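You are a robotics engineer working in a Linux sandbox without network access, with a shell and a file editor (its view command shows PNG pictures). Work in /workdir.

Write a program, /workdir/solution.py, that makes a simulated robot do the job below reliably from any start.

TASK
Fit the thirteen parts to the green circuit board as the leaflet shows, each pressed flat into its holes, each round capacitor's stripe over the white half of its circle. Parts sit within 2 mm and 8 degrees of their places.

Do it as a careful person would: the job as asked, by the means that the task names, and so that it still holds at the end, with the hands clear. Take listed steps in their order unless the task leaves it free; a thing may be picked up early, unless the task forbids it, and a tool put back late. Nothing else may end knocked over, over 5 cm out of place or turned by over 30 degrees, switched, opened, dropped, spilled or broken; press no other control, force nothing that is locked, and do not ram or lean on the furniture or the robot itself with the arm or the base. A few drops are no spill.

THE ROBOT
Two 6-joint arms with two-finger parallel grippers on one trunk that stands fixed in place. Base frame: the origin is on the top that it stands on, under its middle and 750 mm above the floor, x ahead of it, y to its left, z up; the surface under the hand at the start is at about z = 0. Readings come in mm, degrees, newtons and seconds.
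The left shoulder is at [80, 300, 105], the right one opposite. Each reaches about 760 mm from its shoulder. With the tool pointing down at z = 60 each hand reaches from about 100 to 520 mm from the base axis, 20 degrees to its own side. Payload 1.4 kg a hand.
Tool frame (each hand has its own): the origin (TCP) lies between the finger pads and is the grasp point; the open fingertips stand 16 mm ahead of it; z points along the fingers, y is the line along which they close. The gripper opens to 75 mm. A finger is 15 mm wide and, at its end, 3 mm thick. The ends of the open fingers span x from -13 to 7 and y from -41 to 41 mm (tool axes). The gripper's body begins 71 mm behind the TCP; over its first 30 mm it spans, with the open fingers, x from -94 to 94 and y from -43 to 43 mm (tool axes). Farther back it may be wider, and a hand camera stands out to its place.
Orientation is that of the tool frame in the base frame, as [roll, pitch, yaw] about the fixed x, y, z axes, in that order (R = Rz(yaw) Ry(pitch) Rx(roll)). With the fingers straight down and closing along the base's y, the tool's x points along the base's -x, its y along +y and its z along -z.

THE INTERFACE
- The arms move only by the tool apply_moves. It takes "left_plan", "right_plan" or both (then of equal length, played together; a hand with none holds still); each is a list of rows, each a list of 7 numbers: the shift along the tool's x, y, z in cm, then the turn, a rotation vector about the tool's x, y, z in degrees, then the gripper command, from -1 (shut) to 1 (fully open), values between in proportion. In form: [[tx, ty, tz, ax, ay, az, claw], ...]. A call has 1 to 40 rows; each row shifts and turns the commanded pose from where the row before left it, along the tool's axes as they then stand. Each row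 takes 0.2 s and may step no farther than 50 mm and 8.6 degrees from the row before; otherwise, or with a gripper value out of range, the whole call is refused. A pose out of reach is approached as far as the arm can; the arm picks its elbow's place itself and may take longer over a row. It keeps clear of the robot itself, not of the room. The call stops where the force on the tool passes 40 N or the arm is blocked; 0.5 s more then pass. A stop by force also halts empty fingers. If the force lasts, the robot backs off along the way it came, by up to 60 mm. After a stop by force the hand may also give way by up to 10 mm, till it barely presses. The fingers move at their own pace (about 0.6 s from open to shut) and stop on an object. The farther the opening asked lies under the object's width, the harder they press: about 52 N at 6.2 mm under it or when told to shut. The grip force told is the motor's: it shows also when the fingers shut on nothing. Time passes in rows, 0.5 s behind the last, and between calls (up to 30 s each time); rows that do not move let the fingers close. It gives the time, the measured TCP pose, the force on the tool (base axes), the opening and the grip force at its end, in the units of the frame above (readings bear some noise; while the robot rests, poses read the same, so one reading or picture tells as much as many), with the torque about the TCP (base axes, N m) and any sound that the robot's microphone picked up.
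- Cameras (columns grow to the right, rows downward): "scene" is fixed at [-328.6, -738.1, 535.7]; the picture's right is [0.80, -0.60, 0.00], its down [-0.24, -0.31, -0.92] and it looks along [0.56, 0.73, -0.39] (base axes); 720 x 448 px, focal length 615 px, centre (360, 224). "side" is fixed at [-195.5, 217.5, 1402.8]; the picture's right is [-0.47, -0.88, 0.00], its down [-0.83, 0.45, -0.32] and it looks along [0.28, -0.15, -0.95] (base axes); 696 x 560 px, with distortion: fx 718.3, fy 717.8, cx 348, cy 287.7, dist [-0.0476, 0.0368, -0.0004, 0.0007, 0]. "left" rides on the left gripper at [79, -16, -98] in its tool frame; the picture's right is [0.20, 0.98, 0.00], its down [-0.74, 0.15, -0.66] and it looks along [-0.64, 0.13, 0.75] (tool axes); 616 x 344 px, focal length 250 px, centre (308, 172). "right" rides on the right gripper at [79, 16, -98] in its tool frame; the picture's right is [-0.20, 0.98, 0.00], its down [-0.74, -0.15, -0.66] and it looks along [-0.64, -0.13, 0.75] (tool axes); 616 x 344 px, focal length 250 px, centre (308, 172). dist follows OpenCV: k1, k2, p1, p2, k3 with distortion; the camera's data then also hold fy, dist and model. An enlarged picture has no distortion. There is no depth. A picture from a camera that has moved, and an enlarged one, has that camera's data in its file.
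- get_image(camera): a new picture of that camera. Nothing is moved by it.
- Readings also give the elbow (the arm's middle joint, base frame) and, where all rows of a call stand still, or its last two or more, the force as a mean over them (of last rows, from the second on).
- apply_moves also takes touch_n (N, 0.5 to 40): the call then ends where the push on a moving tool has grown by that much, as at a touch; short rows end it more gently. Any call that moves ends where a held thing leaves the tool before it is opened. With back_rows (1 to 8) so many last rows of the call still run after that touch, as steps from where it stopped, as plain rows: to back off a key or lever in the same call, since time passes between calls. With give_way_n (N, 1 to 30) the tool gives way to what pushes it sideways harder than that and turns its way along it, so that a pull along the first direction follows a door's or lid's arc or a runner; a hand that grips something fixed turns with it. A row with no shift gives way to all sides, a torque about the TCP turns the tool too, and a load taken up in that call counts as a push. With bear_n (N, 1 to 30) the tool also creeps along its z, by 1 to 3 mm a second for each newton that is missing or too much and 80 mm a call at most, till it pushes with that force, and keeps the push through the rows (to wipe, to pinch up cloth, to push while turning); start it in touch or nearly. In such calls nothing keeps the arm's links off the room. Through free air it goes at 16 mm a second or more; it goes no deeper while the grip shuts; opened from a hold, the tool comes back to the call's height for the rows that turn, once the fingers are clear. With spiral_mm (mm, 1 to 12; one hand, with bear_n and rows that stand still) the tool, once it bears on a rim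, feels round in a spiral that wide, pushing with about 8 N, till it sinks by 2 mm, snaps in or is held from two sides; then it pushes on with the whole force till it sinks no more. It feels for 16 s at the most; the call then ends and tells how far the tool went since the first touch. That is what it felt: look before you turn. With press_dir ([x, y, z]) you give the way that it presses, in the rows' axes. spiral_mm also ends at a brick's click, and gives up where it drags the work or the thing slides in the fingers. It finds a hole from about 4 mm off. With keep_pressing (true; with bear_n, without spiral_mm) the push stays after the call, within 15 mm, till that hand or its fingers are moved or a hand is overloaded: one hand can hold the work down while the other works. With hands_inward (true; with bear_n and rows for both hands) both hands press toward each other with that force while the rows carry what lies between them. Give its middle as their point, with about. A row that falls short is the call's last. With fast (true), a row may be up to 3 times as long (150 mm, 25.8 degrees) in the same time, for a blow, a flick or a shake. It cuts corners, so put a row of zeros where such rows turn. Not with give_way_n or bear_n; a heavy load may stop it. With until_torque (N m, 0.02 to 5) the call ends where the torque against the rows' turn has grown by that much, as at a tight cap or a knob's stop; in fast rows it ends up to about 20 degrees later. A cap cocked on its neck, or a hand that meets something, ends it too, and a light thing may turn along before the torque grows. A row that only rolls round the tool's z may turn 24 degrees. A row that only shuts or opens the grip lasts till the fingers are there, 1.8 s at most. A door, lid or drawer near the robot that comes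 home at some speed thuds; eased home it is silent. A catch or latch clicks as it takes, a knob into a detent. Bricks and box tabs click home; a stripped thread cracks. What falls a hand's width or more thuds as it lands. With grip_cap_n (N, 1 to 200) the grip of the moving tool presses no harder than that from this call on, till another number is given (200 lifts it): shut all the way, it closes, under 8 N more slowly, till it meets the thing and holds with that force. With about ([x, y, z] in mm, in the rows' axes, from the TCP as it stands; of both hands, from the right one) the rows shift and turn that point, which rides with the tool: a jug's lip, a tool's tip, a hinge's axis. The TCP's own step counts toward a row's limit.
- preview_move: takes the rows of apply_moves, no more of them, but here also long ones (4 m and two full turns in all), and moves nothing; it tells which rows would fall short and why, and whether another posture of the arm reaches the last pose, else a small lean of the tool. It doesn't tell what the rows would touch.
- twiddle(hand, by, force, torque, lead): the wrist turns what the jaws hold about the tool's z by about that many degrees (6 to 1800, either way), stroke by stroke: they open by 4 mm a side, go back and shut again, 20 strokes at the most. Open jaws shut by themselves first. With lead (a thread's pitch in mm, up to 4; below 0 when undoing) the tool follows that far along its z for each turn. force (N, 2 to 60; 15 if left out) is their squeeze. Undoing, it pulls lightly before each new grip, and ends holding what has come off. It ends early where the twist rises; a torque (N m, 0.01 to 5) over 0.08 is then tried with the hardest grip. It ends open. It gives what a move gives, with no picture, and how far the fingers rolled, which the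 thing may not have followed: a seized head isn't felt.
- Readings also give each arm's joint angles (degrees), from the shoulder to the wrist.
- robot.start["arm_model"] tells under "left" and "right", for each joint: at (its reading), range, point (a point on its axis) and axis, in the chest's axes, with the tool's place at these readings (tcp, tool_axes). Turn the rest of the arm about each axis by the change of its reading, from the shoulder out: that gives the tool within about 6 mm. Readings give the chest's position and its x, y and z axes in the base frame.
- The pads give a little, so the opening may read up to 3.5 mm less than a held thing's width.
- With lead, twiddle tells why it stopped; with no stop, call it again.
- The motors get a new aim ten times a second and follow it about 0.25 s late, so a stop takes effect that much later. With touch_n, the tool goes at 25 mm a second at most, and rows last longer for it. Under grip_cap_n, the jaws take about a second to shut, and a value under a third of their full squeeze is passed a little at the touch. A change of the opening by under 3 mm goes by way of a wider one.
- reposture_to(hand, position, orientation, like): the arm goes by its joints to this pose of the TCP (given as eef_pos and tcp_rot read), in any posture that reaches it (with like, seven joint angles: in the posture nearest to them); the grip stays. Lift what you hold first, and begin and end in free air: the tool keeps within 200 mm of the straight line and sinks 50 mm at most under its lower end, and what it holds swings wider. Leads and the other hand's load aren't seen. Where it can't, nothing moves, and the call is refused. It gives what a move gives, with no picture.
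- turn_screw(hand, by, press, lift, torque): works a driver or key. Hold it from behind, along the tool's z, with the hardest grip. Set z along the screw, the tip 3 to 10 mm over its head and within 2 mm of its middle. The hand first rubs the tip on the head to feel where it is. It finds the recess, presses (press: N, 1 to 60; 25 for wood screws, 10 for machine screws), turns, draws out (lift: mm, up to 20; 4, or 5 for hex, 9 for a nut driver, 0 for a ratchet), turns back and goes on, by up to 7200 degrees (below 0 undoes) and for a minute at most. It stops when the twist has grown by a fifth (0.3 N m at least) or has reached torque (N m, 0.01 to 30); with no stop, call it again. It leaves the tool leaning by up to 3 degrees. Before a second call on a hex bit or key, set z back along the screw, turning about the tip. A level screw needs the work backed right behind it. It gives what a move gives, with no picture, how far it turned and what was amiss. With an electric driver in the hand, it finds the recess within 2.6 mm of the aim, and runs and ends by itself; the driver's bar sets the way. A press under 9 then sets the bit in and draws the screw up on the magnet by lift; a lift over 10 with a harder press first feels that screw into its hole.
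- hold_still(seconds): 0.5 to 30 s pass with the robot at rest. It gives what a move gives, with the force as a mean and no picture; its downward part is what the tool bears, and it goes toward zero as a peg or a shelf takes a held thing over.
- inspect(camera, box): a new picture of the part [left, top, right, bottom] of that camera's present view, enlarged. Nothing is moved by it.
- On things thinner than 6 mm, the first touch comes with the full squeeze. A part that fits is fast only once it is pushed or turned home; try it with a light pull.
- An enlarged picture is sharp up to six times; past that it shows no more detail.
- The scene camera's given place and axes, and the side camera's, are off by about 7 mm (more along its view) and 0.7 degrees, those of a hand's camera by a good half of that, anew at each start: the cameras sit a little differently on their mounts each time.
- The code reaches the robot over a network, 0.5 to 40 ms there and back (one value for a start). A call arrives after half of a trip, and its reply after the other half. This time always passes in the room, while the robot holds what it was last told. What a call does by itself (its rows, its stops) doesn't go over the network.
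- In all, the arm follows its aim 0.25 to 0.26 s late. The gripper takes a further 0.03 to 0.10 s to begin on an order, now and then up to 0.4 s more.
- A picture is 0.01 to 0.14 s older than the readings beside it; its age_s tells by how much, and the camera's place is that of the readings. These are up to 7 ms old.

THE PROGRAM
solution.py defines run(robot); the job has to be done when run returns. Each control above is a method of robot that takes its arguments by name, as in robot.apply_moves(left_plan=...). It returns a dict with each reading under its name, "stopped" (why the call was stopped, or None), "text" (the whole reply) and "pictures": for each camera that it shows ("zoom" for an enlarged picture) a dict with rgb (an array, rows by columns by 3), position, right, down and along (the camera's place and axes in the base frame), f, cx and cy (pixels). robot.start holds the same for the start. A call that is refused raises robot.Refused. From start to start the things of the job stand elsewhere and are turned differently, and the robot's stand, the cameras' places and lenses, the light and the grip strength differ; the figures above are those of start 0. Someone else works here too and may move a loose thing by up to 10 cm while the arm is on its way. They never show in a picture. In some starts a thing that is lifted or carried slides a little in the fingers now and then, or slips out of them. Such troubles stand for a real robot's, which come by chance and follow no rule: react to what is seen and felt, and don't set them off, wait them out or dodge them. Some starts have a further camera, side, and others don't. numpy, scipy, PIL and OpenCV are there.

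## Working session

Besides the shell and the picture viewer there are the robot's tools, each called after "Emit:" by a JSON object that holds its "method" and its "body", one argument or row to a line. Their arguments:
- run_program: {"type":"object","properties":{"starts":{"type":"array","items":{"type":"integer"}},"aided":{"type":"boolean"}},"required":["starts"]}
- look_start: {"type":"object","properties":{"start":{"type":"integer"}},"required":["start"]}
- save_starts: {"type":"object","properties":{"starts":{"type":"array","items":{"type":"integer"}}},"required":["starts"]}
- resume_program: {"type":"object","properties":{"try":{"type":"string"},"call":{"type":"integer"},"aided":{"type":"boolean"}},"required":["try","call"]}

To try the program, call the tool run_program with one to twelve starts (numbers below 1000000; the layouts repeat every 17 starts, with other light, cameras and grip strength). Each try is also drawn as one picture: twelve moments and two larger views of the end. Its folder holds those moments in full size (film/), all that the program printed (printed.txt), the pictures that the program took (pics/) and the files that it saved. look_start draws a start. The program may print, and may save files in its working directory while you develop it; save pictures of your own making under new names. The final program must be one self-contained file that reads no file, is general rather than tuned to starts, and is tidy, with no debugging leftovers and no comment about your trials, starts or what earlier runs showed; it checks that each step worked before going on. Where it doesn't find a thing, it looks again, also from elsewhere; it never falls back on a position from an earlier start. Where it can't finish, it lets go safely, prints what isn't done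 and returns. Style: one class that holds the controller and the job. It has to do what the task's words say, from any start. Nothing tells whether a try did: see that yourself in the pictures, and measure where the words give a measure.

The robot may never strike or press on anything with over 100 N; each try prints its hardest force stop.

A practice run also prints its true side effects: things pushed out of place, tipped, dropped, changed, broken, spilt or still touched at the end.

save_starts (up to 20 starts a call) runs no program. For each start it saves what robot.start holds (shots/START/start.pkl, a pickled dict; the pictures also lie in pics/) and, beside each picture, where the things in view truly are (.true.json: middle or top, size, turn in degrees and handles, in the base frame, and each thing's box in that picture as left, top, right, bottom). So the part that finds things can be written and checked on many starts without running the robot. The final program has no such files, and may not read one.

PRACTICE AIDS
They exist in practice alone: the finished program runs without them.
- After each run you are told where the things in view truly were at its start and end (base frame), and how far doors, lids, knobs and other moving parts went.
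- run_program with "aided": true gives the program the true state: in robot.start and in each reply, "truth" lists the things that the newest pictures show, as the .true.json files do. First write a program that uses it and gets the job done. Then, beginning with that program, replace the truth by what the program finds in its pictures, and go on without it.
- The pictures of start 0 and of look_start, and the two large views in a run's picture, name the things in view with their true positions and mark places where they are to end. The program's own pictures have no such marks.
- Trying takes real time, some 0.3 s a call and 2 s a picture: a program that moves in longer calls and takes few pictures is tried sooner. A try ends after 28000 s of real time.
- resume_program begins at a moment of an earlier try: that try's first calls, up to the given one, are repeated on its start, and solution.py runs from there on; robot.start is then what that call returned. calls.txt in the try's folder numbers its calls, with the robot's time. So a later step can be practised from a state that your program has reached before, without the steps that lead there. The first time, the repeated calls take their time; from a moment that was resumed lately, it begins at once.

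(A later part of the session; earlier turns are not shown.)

```bash
cd /workdir && cat src/a_geom.py src/b_shapes.py src/c_parts.py
```

```text
import time
from functools import lru_cache
from types import SimpleNamespace as Record

import cv2
import numpy as np
from scipy.spatial import ConvexHull
from scipy.spatial.transform import Rotation

# Units: millimetres and degrees. A pose is a 4 x 4 matrix; most helpers take stacks of them.
HANDS = ("left", "right")
SIDE = {"left": 1.0, "right": -1.0}
OTHER = {"left": "right", "right": "left"}
UP = np.array([0.0, 0.0, 1.0])


# ---------------------------------------------------------------- poses

def unit(v):
    v = np.asarray(v, float)
    return v / np.maximum(np.linalg.norm(v, axis=-1, keepdims=True), 1e-12)


def rot(vec):
    """Rotation matrices of rotation vectors."""
    vec = np.radians(np.asarray(vec, float))
    if vec.ndim == 1:
        return cv2.Rodrigues(vec)[0]
    return Rotation.from_rotvec(vec.reshape(-1, 3)).as_matrix().reshape(vec.shape + (3,))


def rotvec(R):
    """Rotation vectors of rotation matrices or poses."""
    R = np.asarray(R)[..., :3, :3]
    return Rotation.from_matrix(R.reshape(-1, 3, 3)).as_rotvec(degrees=True).reshape(R.shape[:-1])


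def pose(R=None, p=(0, 0, 0)):
    R = np.eye(3) if R is None else np.asarray(R, float)
    p = np.asarray(p, float)
    T = np.zeros(np.broadcast_shapes(R.shape[:-2], p.shape[:-1]) + (4, 4))
    T[..., :3, :3], T[..., :3, 3], T[..., 3, 3] = R, p, 1.0
    return T


def shift(*p):
    return pose(None, np.ravel(p))


def turn(*vec):
    return pose(rot(np.ravel(vec)))


def twist(x):
    """Pose of six numbers: a shift and a rotation vector."""
    x = np.asarray(x, float)
    return pose(rot(x[..., 3:]), x[..., :3])


def untwist(T):
    return np.concatenate([T[..., :3, 3], rotvec(T)], -1)


def inv(T):
    R = np.swapaxes(T[..., :3, :3], -1, -2)
    return pose(R, -(R @ T[..., :3, 3:])[..., 0])


def carry(T, points):
    """Points (n x 3) taken through a pose or a stack of poses."""
    return np.asarray(points, float) @ np.swapaxes(T[..., :3, :3], -1, -2) + T[..., None, :3, 3]


def angle_between(A, B):
    trace = np.einsum("...ij,...ij->...", A[..., :3, :3], B[..., :3, :3])
    return np.degrees(np.arccos(np.clip((trace - 1) / 2, -1, 1)))


def distance(A, B):
    return np.linalg.norm(A[..., :3, 3] - B[..., :3, 3], axis=-1)


def blend(A, B, t):
    """Poses on the straight way from A to B at the fractions t."""
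    t = np.asarray(t, float)[:, None]
    return pose(A[:3, :3] @ rot(t * rotvec(inv(A) @ B)), A[:3, 3] + t * (B[:3, 3] - A[:3, 3]))


def wrap(degrees):
    return (degrees + 180.0) % 360.0 - 180.0


# ---------------------------------------------------------------- the arms

BASE_X, BASE_Y, SHOULDER_X, SHOULDER_Z = 60.0, 300.0, 20.0, 105.0
UPPER_ARM, FOREARM, WRIST = 264.0, (245.0, 60.0), 74.0
WRIST_TO_TCP = np.array([44.0, 0.0, 166.3])
JOINT_LOW = np.array([-148.0, -88.0, 2.0, -88.0, 2.0, -118.0])
JOINT_HIGH = np.array([173.0, 118.0, 175.0, 88.0, 178.0, 118.0])
JOINT_COLUMNS = [0, 1, 3, 4, 5, 6]
TOOL_AXES = np.array([[0.0, 0.0, 1.0], [0.0, 1.0, 0.0], [-1.0, 0.0, 0.0]])
TOOL_DOWN = np.diag([-1.0, 1.0, -1.0])
STIFFNESS = np.array([1.3, 1.3, 1.3, 0.17, 0.17, 0.17])


def axis_rot(axis, degrees):
    a = np.radians(degrees)
    c, s = np.cos(a), np.sin(a)
    i, j = (axis + 1) % 3, (axis + 2) % 3
    R = np.zeros(np.shape(a) + (3, 3))
    R[..., axis, axis], R[..., i, i], R[..., j, j], R[..., j, i], R[..., i, j] = 1.0, c, c, s, -s
    return R


def chain(hand, q):
    """Tool pose, a point on each joint's axis, and the axes, at the joint angles q."""
    q = np.asarray(q, float)
    s = SIDE[hand]
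    R0 = axis_rot(2, -s * q[..., 0])
    R1 = R0 @ axis_rot(1, q[..., 1])
    R2 = R0 @ axis_rot(1, q[..., 1] + q[..., 2] - 90)
    R3 = R0 @ axis_rot(1, q[..., 1] + q[..., 2] + q[..., 3] - 90)
    R4 = R3 @ axis_rot(2, s * (q[..., 4] - 90))
    R5 = R4 @ axis_rot(0, -s * q[..., 5]) @ TOOL_AXES
    base = np.broadcast_to([BASE_X, s * BASE_Y, SHOULDER_Z], R0.shape[:-1])
    shoulder = base + SHOULDER_X * R0[..., 0]
    elbow = shoulder + UPPER_ARM * R1[..., 2]
    pitch = elbow + FOREARM[0] * R2[..., 0] + FOREARM[1] * R2[..., 2]
    wrist = pitch + WRIST * R3[..., 0]
    points = np.stack([base, shoulder, elbow, pitch, wrist, wrist], -2)
    axes = np.stack([-s * R0[..., 2], R0[..., 1], R0[..., 1], R0[..., 1], s * R3[..., 2], -s * R4[..., 0]], -2)
    return pose(R5, wrist + R5 @ WRIST_TO_TCP), points, axes


def forward(hand, q):
    return chain(hand, q)[0]


def inverse(hand, T):
    """Joint angles of tool poses, and how far these lie inside the joints' ranges (below 0: outside)."""
    s = SIDE[hand]
    R = T[..., :3, :3]
    wrist = T[..., :3, 3] - R @ WRIST_TO_TCP - [BASE_X, s * BASE_Y, SHOULDER_Z]
    yaw = np.degrees(np.arctan2(wrist[..., 1], wrist[..., 0]))
    local = axis_rot(2, -yaw) @ R @ TOOL_AXES.T
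    swing = np.degrees(np.arcsin(np.clip(local[..., 1, 0], -1, 1)))
    pitch = 70 + wrap(np.degrees(np.arctan2(-local[..., 2, 0], local[..., 0, 0])) - 70)
    roll = np.degrees(np.arctan2(-local[..., 1, 2], local[..., 1, 1]))
    out = np.hypot(wrist[..., 0], wrist[..., 1]) - SHOULDER_X - WRIST * np.cos(np.radians(pitch))
    rise = wrist[..., 2] + WRIST * np.sin(np.radians(pitch))
    fore = np.hypot(*FOREARM)
    cosine = (out ** 2 + rise ** 2 - UPPER_ARM ** 2 - fore ** 2) / (2 * UPPER_ARM * fore)
    bend = np.arccos(np.clip(cosine, -1, 1))
    lean = np.degrees(np.arctan2(out, rise) - np.arctan2(fore * np.sin(bend), UPPER_ARM + fore * np.cos(bend)))
    elbow = np.degrees(bend + np.arctan2(FOREARM[1], FOREARM[0]))
    q = np.stack([-s * yaw, lean, elbow, pitch + 90 - lean - elbow, 90 + s * swing, -s * roll], -1)
    room = np.minimum(q - JOINT_LOW, JOINT_HIGH - q).min(-1)
    return q, np.minimum(room, np.where(np.abs(cosine) < 1, np.degrees(bend) - 12, -1e3 * np.abs(cosine)))


def gravity_torque(hand, q):
    """Rough torque (N m) of the arm's own weight about each joint."""
    T, points, axes = chain(hand, q)
    grip = carry(T, [[-40, 0, -85]])[..., 0, :]
    centres = [(points[..., k, :] + points[..., k + 1, :]) / 2 for k in (1, 2, 3)] + [points[..., 5, :], grip]
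    torque = np.zeros(np.shape(q))
    for last, (mass, centre) in enumerate(zip((1.2, 0.9, 0.45, 0.4, 0.6), centres), 2):
        lever = np.cross(centre[..., None, :] - points, -UP)
        torque[..., :last] += 9.81e-3 * mass * (lever * axes).sum(-1)[..., :last]
    return torque


def push_leads(hand, q, point, force):
    """How far the soft joints' commands must lead for a point of the tool frame to push with a force."""
    T, points, axes = chain(hand, q)
    return np.cross(axes, carry(T, [point]) - points) @ force / 1000 / STIFFNESS


def camera_mount(hand):
    """The hand camera's designed pose in the tool frame."""
    s = SIDE[hand]
    right = unit([0.2030 * s, 0.9792, 0.0])
    along = unit([-0.6429, 0.1333 * s, 0.7543])
    along = unit(along - right * (along @ right))
    return pose(np.stack([right, np.cross(along, right), along], 1), [79.0, -16.0 * s, -98.0])


# ---------------------------------------------------------------- shapes

PAINTS = ("dark", "metal", "light", "yellow", "blue", "green", "cream", "copper", "red")
PIN_LENGTH, PIN_RADIUS = 4.7, 0.48


def corners(x, y, z):
    """The corners of a box; each span is a pair or a half width."""
    spans = [(-s, s) if np.isscalar(s) else s for s in (x, y, z)]
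    return np.array(np.meshgrid(*spans, indexing="ij"), float).reshape(3, -1).T


def bevelled(x, y, z, bevel):
    points = corners(x, y, z)
    inward = bevel * np.sign(points.mean(0) - points)
    return np.concatenate([points + inward * keep for keep in 1 - np.eye(3)])


def lathe(profile, at=(0, 0, 0), axis=2, sides=32):
    """The points of a round body, from (radius, height) pairs."""
    a = (np.arange(sides) + 0.5) * 2 * np.pi / sides
    rings = [np.c_[r * np.cos(a), r * np.sin(a), np.full(sides, h)] for r, h in profile]
    return np.roll(np.concatenate(rings), axis + 1, axis=1) + at


def faces_of(points):
    """The planes that bound a convex body: rows (n, d), with n . x + d below 0 inside."""
    return np.unique(ConvexHull(points).equations.round(5), axis=0)


def bundle(bodies):
    """Convex bodies, each given by its planes, packed for ray tests."""
    return Record(planes=np.concatenate(bodies).astype(np.float32), first=np.cumsum([0] + [len(b) for b in bodies[:-1]]))


def hidden(pack, points, eye, grow):
    """Which points a packed set of bodies, grown by a margin, hides from the eye."""
    normals, offsets = pack.planes[:, :3], pack.planes[:, 3:] - np.float32(grow)
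    here = normals @ points.T.astype(np.float32) + offsets
    there = normals @ eye.astype(np.float32)[:, None] + offsets
    crossing = here / (here - there + np.float32(1e-9))
    enter = np.where(here > 0, np.where(there > 0, 2, crossing), 0)
    leave = np.where(there > 0, crossing, 1)
    return (np.maximum.reduceat(enter, pack.first) < np.minimum.reduceat(leave, pack.first)).any(0)


def piece(points, paint, outline=1.0, crease=0.4, hides=True):
    """A convex piece of a model. Its outline and its creases count by these weights."""
    return Record(points=np.asarray(points, float), paint=paint, outline=outline, crease=crease, hides=hides)


def pins(*places):
    profile = [(0.1, -PIN_LENGTH), (PIN_RADIUS, 1.2 - PIN_LENGTH), (PIN_RADIUS, 0.0)]
    return [piece(lathe(profile, (x, y, 0), sides=8), "metal", 1.6, 0.0, False) for x, y in places]


def mark(start, end, normal):
    """A line between two paints on a model's face, as rows of its edge table."""
    count = max(1, round(np.linalg.norm(end - start) / 0.9))
    points = start + (np.arange(count)[:, None] + 0.5) / count * (end - start)
    return np.c_[points, np.tile(np.r_[unit(end - start), normal, normal, 0.0, 1.2], (count, 1))]


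def build_model(pieces, marks=(), spacing=0.9):
    """Sample points on the edges and the faces of the pieces.

    An edge row holds a point, a direction, the two faces' normals, and its weights as outline and as crease.
    A spot row holds a point, a normal, an area and a paint.
    """
    edges, spots = list(marks), []
    rng = np.random.default_rng(0)
    for p in pieces:
        hull = ConvexHull(p.points)
        normals = hull.equations[:, :3]
        one, corner = np.divmod(np.arange(hull.neighbors.size), 3)
        two = hull.neighbors.ravel()
        fold = (normals[one] * normals[two]).sum(1)
        keep = (one < two) & (fold < 0.9995)
        one, two, corner, fold = one[keep], two[keep], corner[keep], fold[keep]
        start = p.points[hull.simplices[one, (corner + 1) % 3]]
        along = p.points[hull.simplices[one, (corner + 2) % 3]] - start
        length = np.linalg.norm(along, axis=1)
        count = np.maximum(1, np.round(length / spacing)).astype(int)
        k = np.repeat(np.arange(len(count)), count)
        t = (np.arange(len(k)) - (np.cumsum(count) - count)[k] + 0.5) / count[k]
        share = np.minimum(length / count, 2 * spacing)[k] * (length[k] > 0.35)
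        edges.append(np.c_[start[k] + t[:, None] * along[k], unit(along)[k], normals[one[k]], normals[two[k]],
                           share * p.outline, share * p.crease * (fold[k] < 0.85)])
        triangles = p.points[hull.simplices]
        area = np.linalg.norm(np.cross(triangles[:, 1] - triangles[:, 0], triangles[:, 2] - triangles[:, 0]), axis=1) / 2
        count = int(np.ceil(area.sum() / 4))
        k = np.searchsorted(np.cumsum(area), (np.arange(count) + 0.5) * area.sum() / count)
        places = np.einsum("nc,ncd->nd", rng.dirichlet(np.ones(3), count), triangles[k])
        spots.append(np.c_[places, normals[k], np.full(count, area.sum() / count), np.full(count, PAINTS.index(p.paint))])
    edges, spots = np.concatenate(edges), np.concatenate(spots)
    cloud = np.concatenate([p.points for p in pieces])
    middle = (cloud.min(0) + cloud.max(0)) / 2
    return Record(edges=edges[edges[:, 12] + edges[:, 13] > 0], spots=spots, middle=middle, sketches=None, line_width=0.0, swell=1.2,
                  radius=np.linalg.norm(cloud - middle, axis=1).max(),
                  body=bundle([faces_of(p.points) for p in pieces if p.hides]))


# ---------------------------------------------------------------- the parts and the fingers

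# For each kind: the size of its body, its pins, the paint that marks it out, and whether it is round.
# A part's origin is the middle of its underside; fitted, its axes are the board's.
KINDS = {"terminal": ((12, 16, 15), ((-2, -3.8), (-2, 3.8)), "green", False),
         "inlet": ((16, 24, 15), ((5, -4.3), (5, 4.3)), "dark", False),
         "varistor": ((8, 18, 20), ((0, -3.8), (0, 3.8)), "blue", False),
         "film capacitor": ((10, 26, 19), ((0, -11), (0, 11)), "yellow", False),
         "coil": ((13.2, 13.2, 22), ((-3, 0), (3, 0)), "copper", True),
         "choke": ((24, 18, 23.5), ((-6.5, -5), (6.5, -5), (-6.5, 5), (6.5, 5)), "copper", False),
         "small capacitor": ((12.6, 12.6, 25), ((-2.5, 0), (2.5, 0)), "green", True),
         "transformer": ((36, 38, 30), ((-8, 15), (8, 15), (-13, -15), (13, -15)), "yellow", False),
         "large capacitor": ((25, 25, 32), ((-5, 0), (5, 0)), "dark", True),
         "silver heat sink": ((36, 14, 32), ((-14, 1), (14, 1), (0, -4.6)), "metal", False),
         "black heat sink": ((36, 14, 32), ((-14, 1), (14, 1), (0, -4.6)), "dark", False)}
STRIPE = 36.0


def capacitor_model(radius, height, disc, sleeve, stripe, legs):
    """A can with a crimped rim and a bright lid, its stripe toward -x."""
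    can = [(radius - 0.55, 2.75), (radius, 3.6), (radius, height - 0.75), (radius - 0.75, height)]
    rim = [(radius - 0.75, 0.0), (radius, 0.75), (radius, 2.0), (radius - 0.55, 2.75)]
    pieces = [piece(lathe(can), sleeve), piece(lathe(rim), sleeve, crease=0.0),
              piece(lathe([(disc, height - 1), (disc, height + 0.15)]), "light", 1.2, 1.2, False)]
    marks = []
    for out in axis_rot(2, [180 - STRIPE, 180 + STRIPE])[:, :, 0]:
        side, lid = out * (radius + 0.1), UP * (height + 0.1)
        marks += [mark(side + 3.8 * UP, side + (height - 0.8) * UP, out), mark(lid + disc * out, lid + (radius - 0.8) * out, UP)]
    model = build_model(pieces + legs, marks)
    x, y, z = model.spots[:, :3].T
    out = np.hypot(x, y)
    model.spots[(x < -out * np.cos(np.radians(STRIPE))) & (out > disc) & (z > 0.2), 7] = PAINTS.index(stripe)
    return model


def part_model(name):
    """What a kind of part looks like."""
    legs, paint = pins(*KINDS[name][1]), KINDS[name][2]
    if name == "small capacitor":
        return capacitor_model(6.4, 25.2, 4.0, paint, "cream", legs)
    if name == "large capacitor":
        return capacitor_model(12.5, 32.1, 7.8, paint, "light", legs)
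    if name == "film capacitor":
        pieces = [piece(bevelled(5.02, 13.05, (0, 19.35), 0.8), paint)]
    elif name == "varistor":
        pieces = [piece(bevelled(4.02, 9.04, (0, 20.35), 0.8), paint)]
    elif name == "terminal":
        pieces = [piece(bevelled(6.04, 8.05, (0, 15.3), 0.8), paint)]
        for y in (-3.83, 3.83):
            pieces += [piece(lathe([(2.5, 14.5), (2.5, 15.6)], (-2, y, 0), sides=12), "metal", 1.2, 1.2, False),
                       piece(corners((5, 6.15), (y - 2.2, y + 2.2), (2.5, 8.1)), "dark", 1.2, 1.2, False)]
    elif name == "inlet":
        pieces = [piece(bevelled((-1, 8.03), 12.05, (0, 15.2), 0.5), paint),
                  piece(bevelled((-8.03, -1), 12.05, (0, 15.2), 0.25), paint),
                  piece(corners((-8.1, -7), 10.1, (3.0, 13.0)), paint, 0.7, 0.7, False)]
        pieces += [piece(corners((3, 8.25), (y - 1.45, y + 1.45), (0, 15.4)), "metal", 1.2, 0.3, False) for y in (-4.3, 4.3)]
    elif name == "choke":
        pieces = [piece(bevelled(12.03, 9.03, (0, 3.2), 0.3), "dark"), piece(bevelled(12.1, 2.5, (20.5, 23.55), 0.3), "dark")]
        pieces += [piece(corners((x - 0.5, x + 0.5), 9, (3.2, 20.4)), "dark", 0.7, 0.2) for x in (-8.8, 0, 8.8)]
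        pieces += [piece(lathe([(8.1, x - 3.9), (8.1, x + 3.9)], (0, 0, 11.8), 0, 24), paint) for x in (-4.4, 4.4)]
        pieces += [piece(corners((x - 1.2, x + 1.2), 2.5, (3.2, 20.5)), "dark", 0.7, 0.3) for x in (-10.7, 10.7)]
    elif name == "transformer":
        pieces = [piece(bevelled(17, 19, (0, 4.8), 0.4), "dark"), piece(bevelled(18, 13, (4.8, 30.1), 1.2), paint),
                  piece(np.r_[corners(11.1, 12.4, (7, 26.8)), corners(6.5, 17.6, (10, 24))], paint, 0.4, 0.0),
                  piece(lathe([(2.8, 29), (2.8, 30.3)], (-12, -9.25, 0), sides=16), "red", 3.0, 3.0, False)]
    elif name == "coil":
        pieces = [piece(lathe([(6.15, 0), (6.55, 0.4), (6.55, 2.7)]), "dark"),
                  piece(lathe([(6.5, 2.7), (6.5, 18.7)]), paint, crease=0.1),
                  piece(lathe([(4.1, 18.7), (4.1, 21.35), (3.6, 21.85)], sides=24), "dark")]
    else:
        pieces = [piece(bevelled(18, (-2.2, 0.6), (0, 32.15), 0.2), paint), piece(bevelled(7.8, (-6.9, -2.2), (4, 24.2), 0.3), "dark"),
                  piece(lathe([(2.6, -7.9), (2.6, -6.9)], (0, 0, 19.4), 1, 16), "metal", hides=False)]
        pieces += [piece(corners((x - 0.6, x + 0.6), (0.6, 6.85), (0, 32.15)), paint, 0.5, 0.15) for x in np.linspace(-17.4, 17.4, 7)]
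        pieces += [piece(corners((x - 0.5, x + 0.5), (-4.9, -4.3), (0, 4)), "metal", 0.4, 0.0, False) for x in (-5.4, 0, 5.4)]
    return build_model(pieces + legs)


def resting_poses(cloud, weight_at):
    """The poses in which a convex body stays put on a level floor."""
    hull = ConvexHull(cloud)
    poses = []
    for plane in np.unique(hull.equations.round(4), axis=0):
        face = cloud[np.abs(cloud @ plane[:3] + plane[3]) < 0.02]
        axis = np.cross(plane[:3], -UP)
        tilt = np.degrees(np.arccos(np.clip(-plane[2], -1, 1)))
        T = pose(rot(tilt * (unit(axis) if np.linalg.norm(axis) > 1e-6 else np.array([1.0, 0, 0]))), [0, 0, -plane[3]])
        outline = cv2.convexHull(carry(T, face)[:, :2].astype(np.float32))
        if cv2.pointPolygonTest(outline, tuple(carry(T, [weight_at])[0, :2]), True) > 0.3:
            poses.append(T)
    return np.array(poses)


def build_kind(name):
    size, places, paint, is_round = KINDS[name]
    size = np.array(size, float)
    centre = np.array([0, 0, size[2] / 2])
    flips = [(0, 0, 0), (180, 0, 0)] + ([] if is_round else [(0, 180, 0), (0, 0, 180)])
    twins = twist([(0, 0, 0) + f for f in flips])
    if is_round:
        twins = (twins[:, None] @ pose(axis_rot(2, np.arange(0, 360, 10.0)))).reshape(-1, 4, 4)
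        body = lathe([(size[0] / 2, 0), (size[0] / 2, size[2])], sides=12)
    else:
        body = corners(size[0] / 2, size[1] / 2, (0, size[2]))
        for axis in range(3):
            if abs(size[axis - 1] - size[axis - 2]) < 2.5:
                twins = np.concatenate([twins, twins @ turn(90 * np.eye(3)[axis])])
    tips = np.array([(x, y, -PIN_LENGTH) for x, y in places])
    rests = resting_poses(np.r_[body, tips], centre)
    if name == "large capacitor":
        rests = np.concatenate([rests, [shift(0, 0, PIN_LENGTH)] * 4])
    low, high = np.r_[-size[:2] / 2, -PIN_LENGTH], size * (0.5, 0.5, 1)
    cells = np.ceil((high - low) / 14).astype(int)
    middles = low + (np.indices(cells).reshape(3, -1).T + 0.5) * (high - low) / cells
    balls = np.c_[middles, np.full(len(middles), 0.42 * np.linalg.norm((high - low) / cells))]
    either_way = name in ("film capacitor", "varistor", "coil", "choke")
    return Record(name=name, size=size, centre=centre, paint=paint, round=is_round, body=body, tips=tips, balls=balls,
                  model=part_model(name), twins=shift(centre) @ twins @ shift(-centre),
                  rests=np.concatenate([rests, [np.eye(4)]]), symmetries=pose(axis_rot(2, [0.0, 180.0][:1 + either_way])))


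# Cuts through a finger from its tip back: z, least and most x, and y of its inner and outer face beyond half the opening.
FINGER = np.array([(16.0, -4.6, 7.0, 0.0, 1.8), (0.2, -19.0, 7.3, 0.05, 4.4), (-13.0, -29.4, 7.4, 0.7, 6.6),
                   (-31.0, -47.8, 7.6, 1.8, 14.0), (-44.0, -69.0, 7.8, 2.6, 20.0), (-53.0, -94.0, 8.0, 3.2, 24.0),
                   (-70.0, -94.0, 8.0, 4.0, 24.0)])
OPEN = 75.0


def finger_points(width, side, cuts):
    return np.array([(x, side * (width / 2 + y), z) for z, *spans in FINGER[cuts] for x in spans[:2] for y in spans[2:]])


@lru_cache(maxsize=None)
def finger_screen(width):
    """The fingers and the gripper's body as convex bodies in the tool frame."""
    bodies = [finger_points(width, side, cuts) for side in (-1, 1) for cuts in ([0, 1, 2], [2, 3], [3, 4, 5, 6])]
    return bundle([faces_of(b) for b in bodies + [corners((-94, 7), 43, (-95, -62))]])
```

```bash
cd /workdir && cat src/d_fit.py src/e_search.py src/f_board.py
```

```text
# ---------------------------------------------------------------- fitting a model to pictures

def project(view, points):
    """Pixels and depths of points."""
    local = (points - view.camera[:3, 3]) @ view.camera[:3, :3]
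    depth = np.maximum(local[..., 2], 1e-3)
    return local[..., :2] / depth[..., None] * view.f + view.centre, depth


def sample(image, pixels):
    pixels = pixels.astype(np.float32)
    return cv2.remap(image, pixels[..., 0], pixels[..., 1], cv2.INTER_LINEAR, borderMode=cv2.BORDER_REPLICATE)


def in_picture(view, pixels, border=2):
    return ((pixels >= border) & (pixels <= np.array(view.rgb.shape[1::-1]) - 1 - border)).all(-1)


def tones(view):
    """The picture as brightness and two colour differences, evened out for its exposure."""
    if view.tones is None:
        root = np.sqrt(view.rgb.astype(np.float32) + 8)
        mix = np.array([[0.3, 0.5, 0.2], [1.0, -1.0, 0.0], [0.5, 0.5, -1.0]], np.float32)
        view.tones = cv2.GaussianBlur(cv2.transform(root / np.median(root[::8, ::8]), mix), (0, 0), 0.9)
    return view.tones


def seen_edges(model, eye):
    """Points, directions and weights of the edges that show from an eye, in the model's frame."""
    e = model.edges
    ray = eye - e[:, :3]
    one, two = (ray * e[:, 6:9]).sum(1) > 0, (ray * e[:, 9:12]).sum(1) > 0
    weight = np.where(one != two, e[:, 12], e[:, 13] * one)
    k = np.flatnonzero(weight)
    k = k[~hidden(model.body, e[k, :3], eye, -0.05)]
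    return e[k, :3], e[k, 3:6], weight[k] * np.linalg.norm(np.cross(e[k, 3:6], unit(ray[k])), axis=1)


def seen_spots(model, eye):
    """Points, seen areas and paints of the face spots that show from an eye."""
    s = model.spots
    facing = (unit(eye - s[:, :3]) * s[:, 3:6]).sum(1)
    k = np.flatnonzero(facing > 0.15)
    k = k[~hidden(model.body, s[k, :3], eye, -0.05)]
    return s[k, :3], s[k, 6] * facing[k], s[k, 7].astype(int)


def unscreened(view, points):
    clear = np.ones(len(points), bool)
    for frame, pack in view.screens:
        back = inv(frame)
        clear &= ~hidden(pack, carry(back, points), carry(back, [view.camera[:3, 3]])[0], 0.6)
    return clear


def trace_edges(model, T, view, slide, reach, thin=1):
    """Look across each of the model's edges, up to reach mm to each side, for steps or white lines in the picture."""
    points, along, weight = (a[::thin] for a in seen_edges(model, carry(inv(T), [view.camera[:3, 3]])[0]))
    points, along = carry(T, points) + view.camera[:3, :2] @ slide, along @ T[:3, :3].T
    pixels, depth = project(view, points)
    keep = in_picture(view, pixels, 4) & unscreened(view, points)
    if keep.sum() < 6:
        return None
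    points, along, weight, pixels, depth = (a[keep] for a in (points, along, weight * thin, pixels, depth))
    across = unit(np.cross(along, points - view.camera[:3, 3]))
    scale = (view.f / depth)[:, None]
    normal = unit(across @ view.camera[:3, :2])
    gain = np.linalg.norm(across @ view.camera[:3, :2], axis=1)
    step = max(reach / 16, 0.7 / scale.mean())
    offsets = step * np.arange(-np.ceil(reach / step) - 2, np.ceil(reach / step) + 3)
    line = pixels[:, None] + (normal * scale)[:, None] * offsets[:, None]
    side = (normal[:, ::-1] * [1, -1] * scale * 0.35)[:, None]
    rows = [sample(tones(view), line + k * side) for k in (-1, 0, 1)]
    mean = (rows[0] + rows[1] + rows[2]) / 3
    if model.line_width:
        lag = max(1, round(max(model.line_width, 2 / scale.mean()) / step))
        light = np.pad(mean[..., 0] + mean[..., 1], ((0, 0), (lag - 1, lag - 1)), "edge")
        one, two = light[:, lag:-lag] - light[:, :-2 * lag], light[:, lag:-lag] - light[:, 2 * lag:]
        slope = np.maximum(np.minimum(one + two, 5 * np.minimum(one, two)), 0) / 6
    else:
        rise = ((mean[:, 2:] - mean[:, :-2]) ** 2).sum(-1)
        stray = ((rows[2] - rows[0])[:, 1:-1] ** 2).sum(-1) * (step / 0.35) ** 2
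        slope = np.sqrt(np.maximum(rise - stray, 0)) / min(1.0, 2 * step * scale.mean() / 3)
    before, peak, after = slope[:, :-2], slope[:, 1:-1], slope[:, 2:]
    strength = np.where((peak > before) & (peak >= after), peak ** 2 / (peak ** 2 + EDGE_STEP ** 2), 0)
    best = np.argsort(-strength, axis=1)[:, :6]
    before, peak, after, strength = (np.take_along_axis(a, best, 1) for a in (before, peak, after, strength))
    offset = offsets[2:-2][best] + step * np.clip((before - after) / (2 * (before + after - 2 * peak) - 1e-9), -0.5, 0.5)
    return Record(points=points, across=across / gain[:, None], weight=weight, offset=offset, strength=strength, pixels=pixels)


EDGE_STEP = 0.035
FINE = ((0.9, 0.3, 0.15), (0.7, 0.15, 0.11))
WIDE = ((3.2, 1.6, 0.9), (2.2, 0.9, 0.5), (1.4, 0.5, 0.3))


def refine(model, T, views, stages, prior=None, slides=None):
    """Pull a model's pose onto the edges in the views.

    Each stage is (reach, first spread, last spread) in mm. The prior is a pose with an information matrix for
    shifts of the model's middle and turns about it. Each view may slide sideways by its own doubt, and the model
    may swell by some percent, as its seen size tells little about its distance.
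    """
    slides = np.zeros((len(views), 2)) if slides is None else slides.copy()
    x = np.zeros(7 + slides.size)
    hold = np.repeat([1 / v.doubt ** 2 for v in views], 2)
    for reach, first, last in stages:
        centre = carry(T, [model.middle])[0]
        rows, traces = [], []
        for k, view in enumerate(views):
            trace = trace_edges(model, T, view, slides[k], reach, 2 if reach > 1.5 else 1)
            if trace:
                J = np.zeros((len(trace.points), len(x)))
                J[:, :3], J[:, 3:6] = trace.across, np.radians(np.cross(trace.points - centre, trace.across))
                J[:, 6 + 2 * k:8 + 2 * k] = trace.across @ view.camera[:3, :2]
                J[:, -1] = (trace.across * (trace.points - centre)).sum(1) / 100
                rows.append(J)
                traces.append(trace)
        if not traces:
            return None
        J = np.concatenate(rows)
        weight, offset, strength = (np.concatenate([getattr(t, n) for t in traces]) for n in ("weight", "offset", "strength"))
        base, pull = np.diag(np.r_[[1e-3] * 3, [3e-4] * 3, hold, model.swell ** -2]), np.r_[np.zeros(6), -hold * slides.ravel(), 0]
        if prior:
            wanted = np.r_[carry(prior[0], [model.middle])[0] - centre, rotvec(prior[0] @ inv(T))]
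            base[:6, :6] += prior[1]
            pull[:6] = prior[1] @ wanted
        x[:-1] = 0
        for spread in np.geomspace(first, last, 4):
            match = strength * np.exp(-0.5 * ((offset - (J @ x)[:, None]) / spread) ** 2)
            match *= (weight / (match.sum(1) + 0.3) / (4 * spread ** 2))[:, None]
            information = base + (J.T * match.sum(1)) @ J
            x = np.linalg.solve(information, pull + J.T @ (match * offset).sum(1))
        T = shift(centre + x[:3]) @ turn(x[3:6]) @ shift(-centre) @ T
        slides += x[6:-1].reshape(-1, 2)
    support = (strength * np.exp(-0.5 * ((offset - (J @ x)[:, None]) / max(last, 0.16)) ** 2)).max(1)
    return Record(pose=T, slides=slides, swell=x[-1], support=support @ weight / weight.sum(), length=weight.sum(),
                  evidence=(support - 0.36) @ weight, spread=np.linalg.inv(information)[:6, :6])


# ---------------------------------------------------------------- searching for a model's pose

def ramp(x, low, high):
    return np.clip((x - low) / (high - low), 0, 1)


def paint_odds(rgb, white, level):
    """For each paint, how much each pixel's colour speaks for it, from -1 to 1.

    white is the bench's tint in this camera, level its brightness in this picture.
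    """
    hue, tint, value = cv2.split(cv2.cvtColor((rgb.astype(np.float32) + 3) / white.astype(np.float32), cv2.COLOR_RGB2HSV))
    bright = value / level

    def coloured(middle, half, least, full):
        return ramp(np.abs(wrap(hue - middle)), half + 10, half) * ramp(tint, least, full)

    grey = ramp(tint, 0.42, 0.25)
    glare = ramp(rgb.min(-1), 200, 235)
    odds = {"dark": grey * (1.7 * ramp(bright, 0.9, 0.4) + 0.3) - 1,
            "metal": grey * (1 + 0.3 * ramp(bright, 1.1, 1.4)) - 1,
            "light": grey * (0.4 + 0.6 * ramp(bright, 0.4, 0.8) + 0.6 * ramp(bright, 1.0, 1.4)) - 1,
            "yellow": np.maximum(2 * coloured(52, 14, 0.1, 0.3), 1.2 * glare) - 1,
            "blue": 2 * coloured(208, 12, 0.2, 0.4) - 1,
            "green": 2 * coloured(132, 25, 0.12, 0.3) - 1,
            "cream": np.maximum(2 * coloured(50, 16, 0.1, 0.22), glare) - 1,
            "copper": 2 * coloured(20, 12, 0.2, 0.4) - 1,
            "red": 2 * coloured(358, 10, 0.3, 0.5) - 1}
    return np.stack([odds[name] for name in PAINTS], -1).astype(np.float32)


def close_up(view, centre, half, grain=0.25):
    """A square cut from a view, aimed at a point and so many mm to the pixel there."""
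    eye = view.camera[:3, 3]
    along = unit(centre - eye)
    right = unit(np.cross(view.camera[:3, 1], along))
    size = 2 * int(half / grain)
    cut = Record(camera=pose(np.stack([right, np.cross(along, right), along], 1), eye),
                 f=np.linalg.norm(centre - eye) / grain, centre=np.full(2, size / 2 - 0.5))
    lens = [np.array([[v.f, 0, v.centre[0]], [0, v.f, v.centre[1]], [0, 0, 1]]) for v in (view, cut)]
    warp = lens[0] @ view.camera[:3, :3].T @ cut.camera[:3, :3] @ np.linalg.inv(lens[1])
    flags = cv2.INTER_LINEAR | cv2.WARP_INVERSE_MAP
    cut.rgb, cut.tones = (cv2.warpPerspective(a, warp, (size, size), flags=flags, borderMode=cv2.BORDER_REPLICATE)
                          for a in (view.rgb, tones(view)))
    steps = np.linspace(-half, half, 48)
    grid = centre + (steps[:, None, None] * cut.camera[:3, 1] + steps[:, None] * right).reshape(-1, 3)
    valid = (in_picture(view, project(view, grid)[0]) & unscreened(view, grid)).reshape(48, 48).astype(np.uint8)
    cut.valid = cv2.resize(cv2.erode(valid, np.ones((3, 3))), (size, size), interpolation=cv2.INTER_NEAREST).astype(np.float32)
    return cut


def cue_maps(view, centre, half):
    """Coarse maps of edge directions and of paints around a point."""
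    cut = close_up(view, centre, half)
    gx, gy = (cv2.Sobel(cut.tones, cv2.CV_32F, *d, scale=0.25) for d in ((1, 0), (0, 1)))
    field = np.dstack([(gx * gx - gy * gy).sum(-1), 2 * (gx * gy).sum(-1)])
    field *= (cut.valid / (np.linalg.norm(field, axis=-1) + 2 * EDGE_STEP ** 2))[..., None]
    size = (len(field) // 2,) * 2
    field, rgb, valid = (cv2.resize(a, size, interpolation=cv2.INTER_AREA) for a in (field, cut.rgb, cut.valid))
    value = (rgb / view.white).max(-1)
    grey = (valid > 0.5) & ((rgb / view.white).min(-1) > 0.8 * value)
    level = np.percentile(value[grey], 65) if grey.sum() > 50 else np.median(value)
    paints = paint_odds(rgb, view.white, level) * valid[..., None]
    lines = []
    for blur in (3.2, 1.6):
        spread = cv2.GaussianBlur(field, (0, 0), blur) * (1.7 * blur)
        spread /= np.maximum(np.linalg.norm(spread, axis=-1, keepdims=True), 1)
        lines.append(np.dstack([spread, valid]))
    return Record(camera=cut.camera, f=cut.f / 2, centre=np.full(2, size[0] / 2 - 0.5), size=size[0], lines=lines,
                  paints=paints, soft_paints=cv2.blur(paints, (5, 5)))


def spiral_directions(count):
    k = np.arange(count) + 0.5
    z, a = 1 - 2 * k / count, k * np.pi * (3 - 5 ** 0.5)
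    return np.c_[np.sqrt(1 - z * z) * np.cos(a), np.sqrt(1 - z * z) * np.sin(a), z]


OUTLOOKS = spiral_directions(140).astype(np.float32)
PAINT_WORTH = 0.12


def sketches(model):
    """For each way to look at a model, a few points that stand for its edges and faces."""
    if model.sketches is None:
        def spread(weight, count):
            return np.searchsorted(np.cumsum(weight), (np.arange(count) + 0.5) * weight.sum() / count)

        rows = []
        for outlook in OUTLOOKS:
            points, along, weight = seen_edges(model, model.middle + 170 * outlook)
            spots, area, paint = seen_spots(model, model.middle + 170 * outlook)
            e, s = spread(weight, 48), spread(area, 32)
            rows.append((np.r_[points[e] - model.middle, spots[s] - model.middle, along[e]].T, weight.sum(), area.sum(), paint[s]))
        columns = [np.array(c) for c in zip(*rows)]
        model.sketches = Record(points=columns[0].astype(np.float32), length=columns[1], area=columns[2], paint=columns[3])
    return model.sketches


def rough_scores(model, turns, middles, maps, level):
    """How well many poses of a model, given by their turns and middles, fit the coarse maps."""
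    sketch = sketches(model)
    total = np.zeros(len(turns))
    for m in maps:
        R = (m.camera[:3, :3].T @ turns).astype(np.float32)
        t = ((middles - m.camera[:3, 3]) @ m.camera[:3, :3]).astype(np.float32)
        outlook = np.argmin(np.einsum("ni,nij->nj", t, R) @ OUTLOOKS.T, axis=1)
        local = R @ sketch.points[outlook]
        points = local[:, :, :80] + t[:, :, None]
        pixels = np.clip(points[:, :2] * (np.float32(m.f) / points[:, 2:]) + np.float32(m.size / 2), 0, m.size - 1).astype(np.int32)
        index = pixels[:, 1] * m.size + pixels[:, 0]
        dx, dy = local[:, 0, 80:], local[:, 1, 80:]
        line = m.lines[level].reshape(-1, 3).take(index[:, :48], axis=0)
        fit = (line[..., 0] * (dy * dy - dx * dx) - 2 * line[..., 1] * dx * dy) / (dx * dx + dy * dy + 1e-3) - 0.25 * line[..., 2]
        paint = m.soft_paints.ravel().take(index[:, 48:] * len(PAINTS) + sketch.paint[outlook])
        total += fit.mean(1) * sketch.length[outlook] + PAINT_WORTH * paint.mean(1) * sketch.area[outlook]
    return total


def climb(model, turns, middles, maps, rng, keep=6, swing=12.0):
    """Improve the best of many trial poses by random steps; gives the best few that differ, and their scores."""
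    scores = rough_scores(model, turns, middles, maps, 0)
    for count, level, size in ((40, 0, 1.0), (30, 0, 0.7), (20, 1, 0.45), (12, 1, 0.3), (keep, 1, 0.0)):
        order, chosen = np.argsort(-scores)[:400], []
        while len(order) and len(chosen) < count:
            k = order[0]
            chosen.append(k)
            near = angle_between(turns[order], turns[k]) < 1.2 * swing
            order = order[~(near & (np.linalg.norm(middles[order] - middles[k], axis=1) < 4))]
        turns, middles, scores = turns[chosen], middles[chosen], scores[chosen]
        if size:
            steps = rng.normal(size=(len(chosen), 28, 6)) * size * rng.uniform(0.2, 1, (len(chosen), 28, 1))
            steps[:, 0] = 0
            turns = (rot(steps[..., 3:] * swing) @ turns[:, None]).reshape(-1, 3, 3)
            middles = (steps[..., :3] * 3 + middles[:, None]).reshape(-1, 3)
            scores = rough_scores(model, turns, middles, maps, level)
    return pose(turns, middles - turns @ model.middle), scores


def best_slides(model, T, views, maps):
    """For each view, the sideways shift at which the model fits its coarse map best."""
    slides = []
    for view, m in zip(views, maps):
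        steps = np.linspace(-3, 3, 15) * view.doubt
        grid = np.stack(np.meshgrid(steps, steps), -1).reshape(-1, 2)
        middles = carry(T, [model.middle]) + grid @ view.camera[:3, :2].T
        scores = rough_scores(model, np.tile(T[:3, :3], (len(grid), 1, 1)), middles, [m], 1)
        slides.append(grid[np.argmax(scores - 1.5 * ((grid / view.doubt) ** 2).sum(1))])
    return np.array(slides)


def paint_score(model, fit, maps):
    """The colours' evidence for a fitted pose, and the area that it rests on."""
    total = seen = 0.0
    for m, slide in zip(maps, fit.slides):
        spots, area, paint = seen_spots(model, carry(inv(fit.pose), [m.camera[:3, 3]])[0])
        pixels = project(m, carry(fit.pose, spots) + m.camera[:3, :2] @ slide)[0]
        x, y = np.clip(np.round(pixels), 0, m.size - 1).astype(int).T
        total += m.paints[y, x, paint] @ (area * np.where(paint == PAINTS.index("red"), 4, 1))
        seen += m.lines[0][y, x, 2] @ area
    return total, max(seen, 1.0)


def polish(model, T, views, maps, stages, prior=None, slides=None):
    fit = refine(model, T, views, stages, prior, best_slides(model, T, views, maps) if slides is None else slides)
    if fit:
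        total, seen = paint_score(model, fit, maps)
        fit.colour, fit.score = total / seen, fit.evidence + PAINT_WORTH * total
    return fit


def best_fit(fits):
    return max(filter(None, fits), key=lambda fit: fit.score, default=None)


def settle_twins(kind, fit, views, maps):
    """Try the poses in which a part's body looks alike, and keep the best; its lead tells how clear that is."""
    model = kind.model
    poses = fit.pose @ kind.twins
    if kind.round:
        scores = rough_scores(model, poses[:, :3, :3], carry(poses, [model.middle])[:, 0], maps, 1).reshape(2, -1)
        peaks = (scores >= np.roll(scores, 1, 1)) & (scores >= np.roll(scores, -1, 1))
        poses = poses.reshape(2, -1, 4, 4)[np.arange(2)[:, None], np.argsort(np.where(peaks, -scores, 1e9))[:, :3]].reshape(-1, 4, 4)
    fits = [fit] + [polish(model, T, views, maps, WIDE[2:] + FINE[:1], slides=fit.slides) for T in poses]
    best = best_fit(fits)
    rival = best_fit(f for f in fits if f and angle_between(f.pose, best.pose @ kind.symmetries).min() > 25)
    lead = best.score - (rival.score if rival else 0)
    best = polish(model, best.pose, views, maps, FINE, slides=best.slides)
    if best:
        best.lead = lead
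    return best


def rough_poses(kind, maps, centre, floor, rng, doubt=4.0, count=2400):
    """Likely poses of a part that lies about a point, most of them at rest on a floor of that height."""
    rests = kind.rests[rng.integers(len(kind.rests), size=count)]
    middles = centre + doubt * rng.normal(size=(count, 3))
    middles[:, 2] = floor + carry(rests, [kind.model.middle])[:, 0, 2]
    turns = axis_rot(2, rng.uniform(0, 360, count)) @ rests[:, :3, :3]
    askew = count // 3
    turns[:askew] = rot(22 * rng.normal(size=(askew, 3))) @ turns[:askew]
    middles[:askew, 2] += rng.uniform(0, 10, askew)
    return climb(kind.model, turns, middles, maps, rng)


def find_pose(kind, views, maps, poses):
    fit = best_fit(polish(kind.model, T, views, maps, WIDE[1:] + FINE[:1]) for T in poses)
    return fit and settle_twins(kind, fit, views, maps)


# ---------------------------------------------------------------- the board

# The leaflet's steps in their order: a kind of part and its place, in the frame of the board's top face.
STEPS = (("terminal", 100, 26), ("inlet", -98, -24), ("varistor", -64, 22), ("film capacitor", -94, 22),
         ("coil", 90, -6), ("choke", -62, -24), ("small capacitor", 61, -6), ("small capacitor", 61, -34),
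         ("small capacitor", 90, -34), ("transformer", 23, 0), ("large capacitor", -22, -24),
         ("silver heat sink", -24, 27), ("black heat sink", 62, 31))
BOARD_HALF, BOARD_HEIGHT = (108.0, 48.0), 22.0
CIRCLES = {"coil": 7.2, "small capacitor": 7.0, "large capacitor": 13.1}


def rectangle(half_x, half_y):
    return np.array([(-half_x, -half_y), (half_x, -half_y), (half_x, half_y), (-half_x, half_y)], float)


def arc(radius, start=0.0, end=360.0):
    a = np.radians(np.linspace(start, end, round(radius ** 0.6 * (end - start) / 40) + 1))
    return radius * np.c_[np.cos(a), np.sin(a)]


def board_lines():
    """The white lines on the board, as pairs of end points."""
    strokes = []
    for name, u, v in STEPS:
        size, places = KINDS[name][:2]
        if name == "coil":
            own = [arc(CIRCLES[name])]
        elif name in CIRCLES:
            own, places = [arc(CIRCLES[name], -84, 84)], places[1:]
        else:
            own = [rectangle(size[0] / 2 + 0.5, size[1] / 2 + (1.5 if "sink" in name else 0.5))[[0, 1, 2, 3, 0]]]
        strokes += [stroke + (u, v) for stroke in own + [arc(1.4) + place for place in places]]
    ends = np.concatenate([np.stack([stroke[:-1], stroke[1:]], 1) for stroke in strokes])
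    return np.pad(ends, ((0, 0), (0, 0), (0, 1)))


def board_model():
    lines = board_lines()
    return Record(edges=np.concatenate([mark(*ends, UP) for ends in lines]), middle=np.zeros(3), lines=lines, line_width=0.8, swell=1e-3,
                  body=bundle([faces_of(corners(*BOARD_HALF, (-1.6, -0.1)))]))


def flatten(view, frame, half, grain, image=None):
    """A view's picture as it lies on the plane z = 0 of a frame: columns along x, rows along y."""
    back = inv(view.camera) @ frame
    lens = np.array([[view.f, 0, view.centre[0]], [0, view.f, view.centre[1]], [0, 0, 1]])
    grid = np.array([[grain, 0, grain / 2 - half[0]], [0, grain, grain / 2 - half[1]], [0, 0, 1]])
    plane = back[:3, [0, 1, 3]] @ grid
    size = round(2 * half[0] / grain), round(2 * half[1] / grain)
    flat = cv2.warpPerspective(view.rgb if image is None else image, lens @ plane, size, flags=cv2.INTER_LINEAR | cv2.WARP_INVERSE_MAP)
    flat[plane[2, 0] * np.arange(size[0]) + plane[2, 1] * np.arange(size[1])[:, None] + plane[2, 2] < 20] = 0
    return flat


def green_of(rgb):
    red, green, blue = np.moveaxis(rgb.astype(np.float32) + 4, -1, 0)
    return (green > 1.25 * red) & (green > 1.05 * blue)


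def board_candidates(view):
    """Rough poses of the large green patches in a view."""
    frame, half, grain = shift(300, 100, BOARD_HEIGHT), (300, 700), 3.0
    green = cv2.morphologyEx(green_of(flatten(view, frame, half, grain)).astype(np.uint8), cv2.MORPH_CLOSE, np.ones((5, 5)))
    poses = []
    for outline in cv2.findContours(green, cv2.RETR_EXTERNAL, cv2.CHAIN_APPROX_SIMPLE)[0]:
        if 5000 < cv2.contourArea(outline) * grain ** 2 < 45000:
            centre, sides, angle = cv2.minAreaRect(outline)
            place = frame @ shift(*((np.array(centre) + 0.5) * grain - half), 0)
            poses += [place @ turn(0, 0, angle + 90 * (sides[1] > sides[0]) + flip) for flip in (0, 180)]
    return poses


def match_print(model, view, guess, reach):
    """The pose near a guess at which the board's print best covers the white lines on green in a view."""
    grain, half = 1.5, np.array([114, 54])
    drawing = np.zeros(8 * half[::-1], np.uint8)
    cv2.polylines(drawing, np.round((model.lines[..., :2] + half) * 4).astype(np.int32), False, 255, 2)
    drawing = cv2.resize(drawing, None, fx=1 / 6, fy=1 / 6, interpolation=cv2.INTER_AREA)

    def lines(image):
        return cv2.GaussianBlur(np.minimum(cv2.morphologyEx(image, cv2.MORPH_TOPHAT, np.ones((5, 5))), 50).astype(np.float32), (0, 0), 1.1)

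    pattern = lines(drawing)
    pattern -= cv2.GaussianBlur(pattern, (0, 0), 4)
    smooth = cv2.GaussianBlur(view.rgb, (0, 0), max(0.3, 0.4 * grain * view.f / distance(view.camera, guess)))
    toward = unit(view.camera[:3, 3] - guess[:3, 3]) * distance(view.camera, guess)
    best = (-np.inf, guess)
    for scale in (-0.05, 0.0, 0.05):
        for angle in np.arange(-3, 4) * 2.5:
            frame = shift(scale * toward) @ guess @ turn(0, 0, angle)
            flat = flatten(view, frame, half + reach, grain, smooth)
            near_green = cv2.blur(green_of(flat).astype(np.float32), (7, 7)) > 0.2
            _, score, _, at = cv2.minMaxLoc(cv2.matchTemplate(lines(flat[..., 0]) * near_green, pattern, cv2.TM_CCORR))
            best = max(best, (score, frame @ shift(*(np.array(at) * grain - reach), 0)), key=lambda pair: pair[0])
    return best[1]


FAR = ((7.0, 3.5, 2.0), (4.5, 2.2, 1.2))


def locate_board(model, view, guess, reach):
    """The board's pose as a view shows it, from a guess that may be off by reach mm."""
    rough = match_print(model, view, guess, reach)
    loose = np.diag(1 / np.array([15.0, 15, 15, 4, 4, 4]) ** 2)
    blur = max(0.15, 0.35 * distance(view.camera, guess) / view.f)
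    return refine(model, rough, [view], FAR + WIDE + ((1.5, 2 * blur, blur),) * 2, (rough, loose))
```

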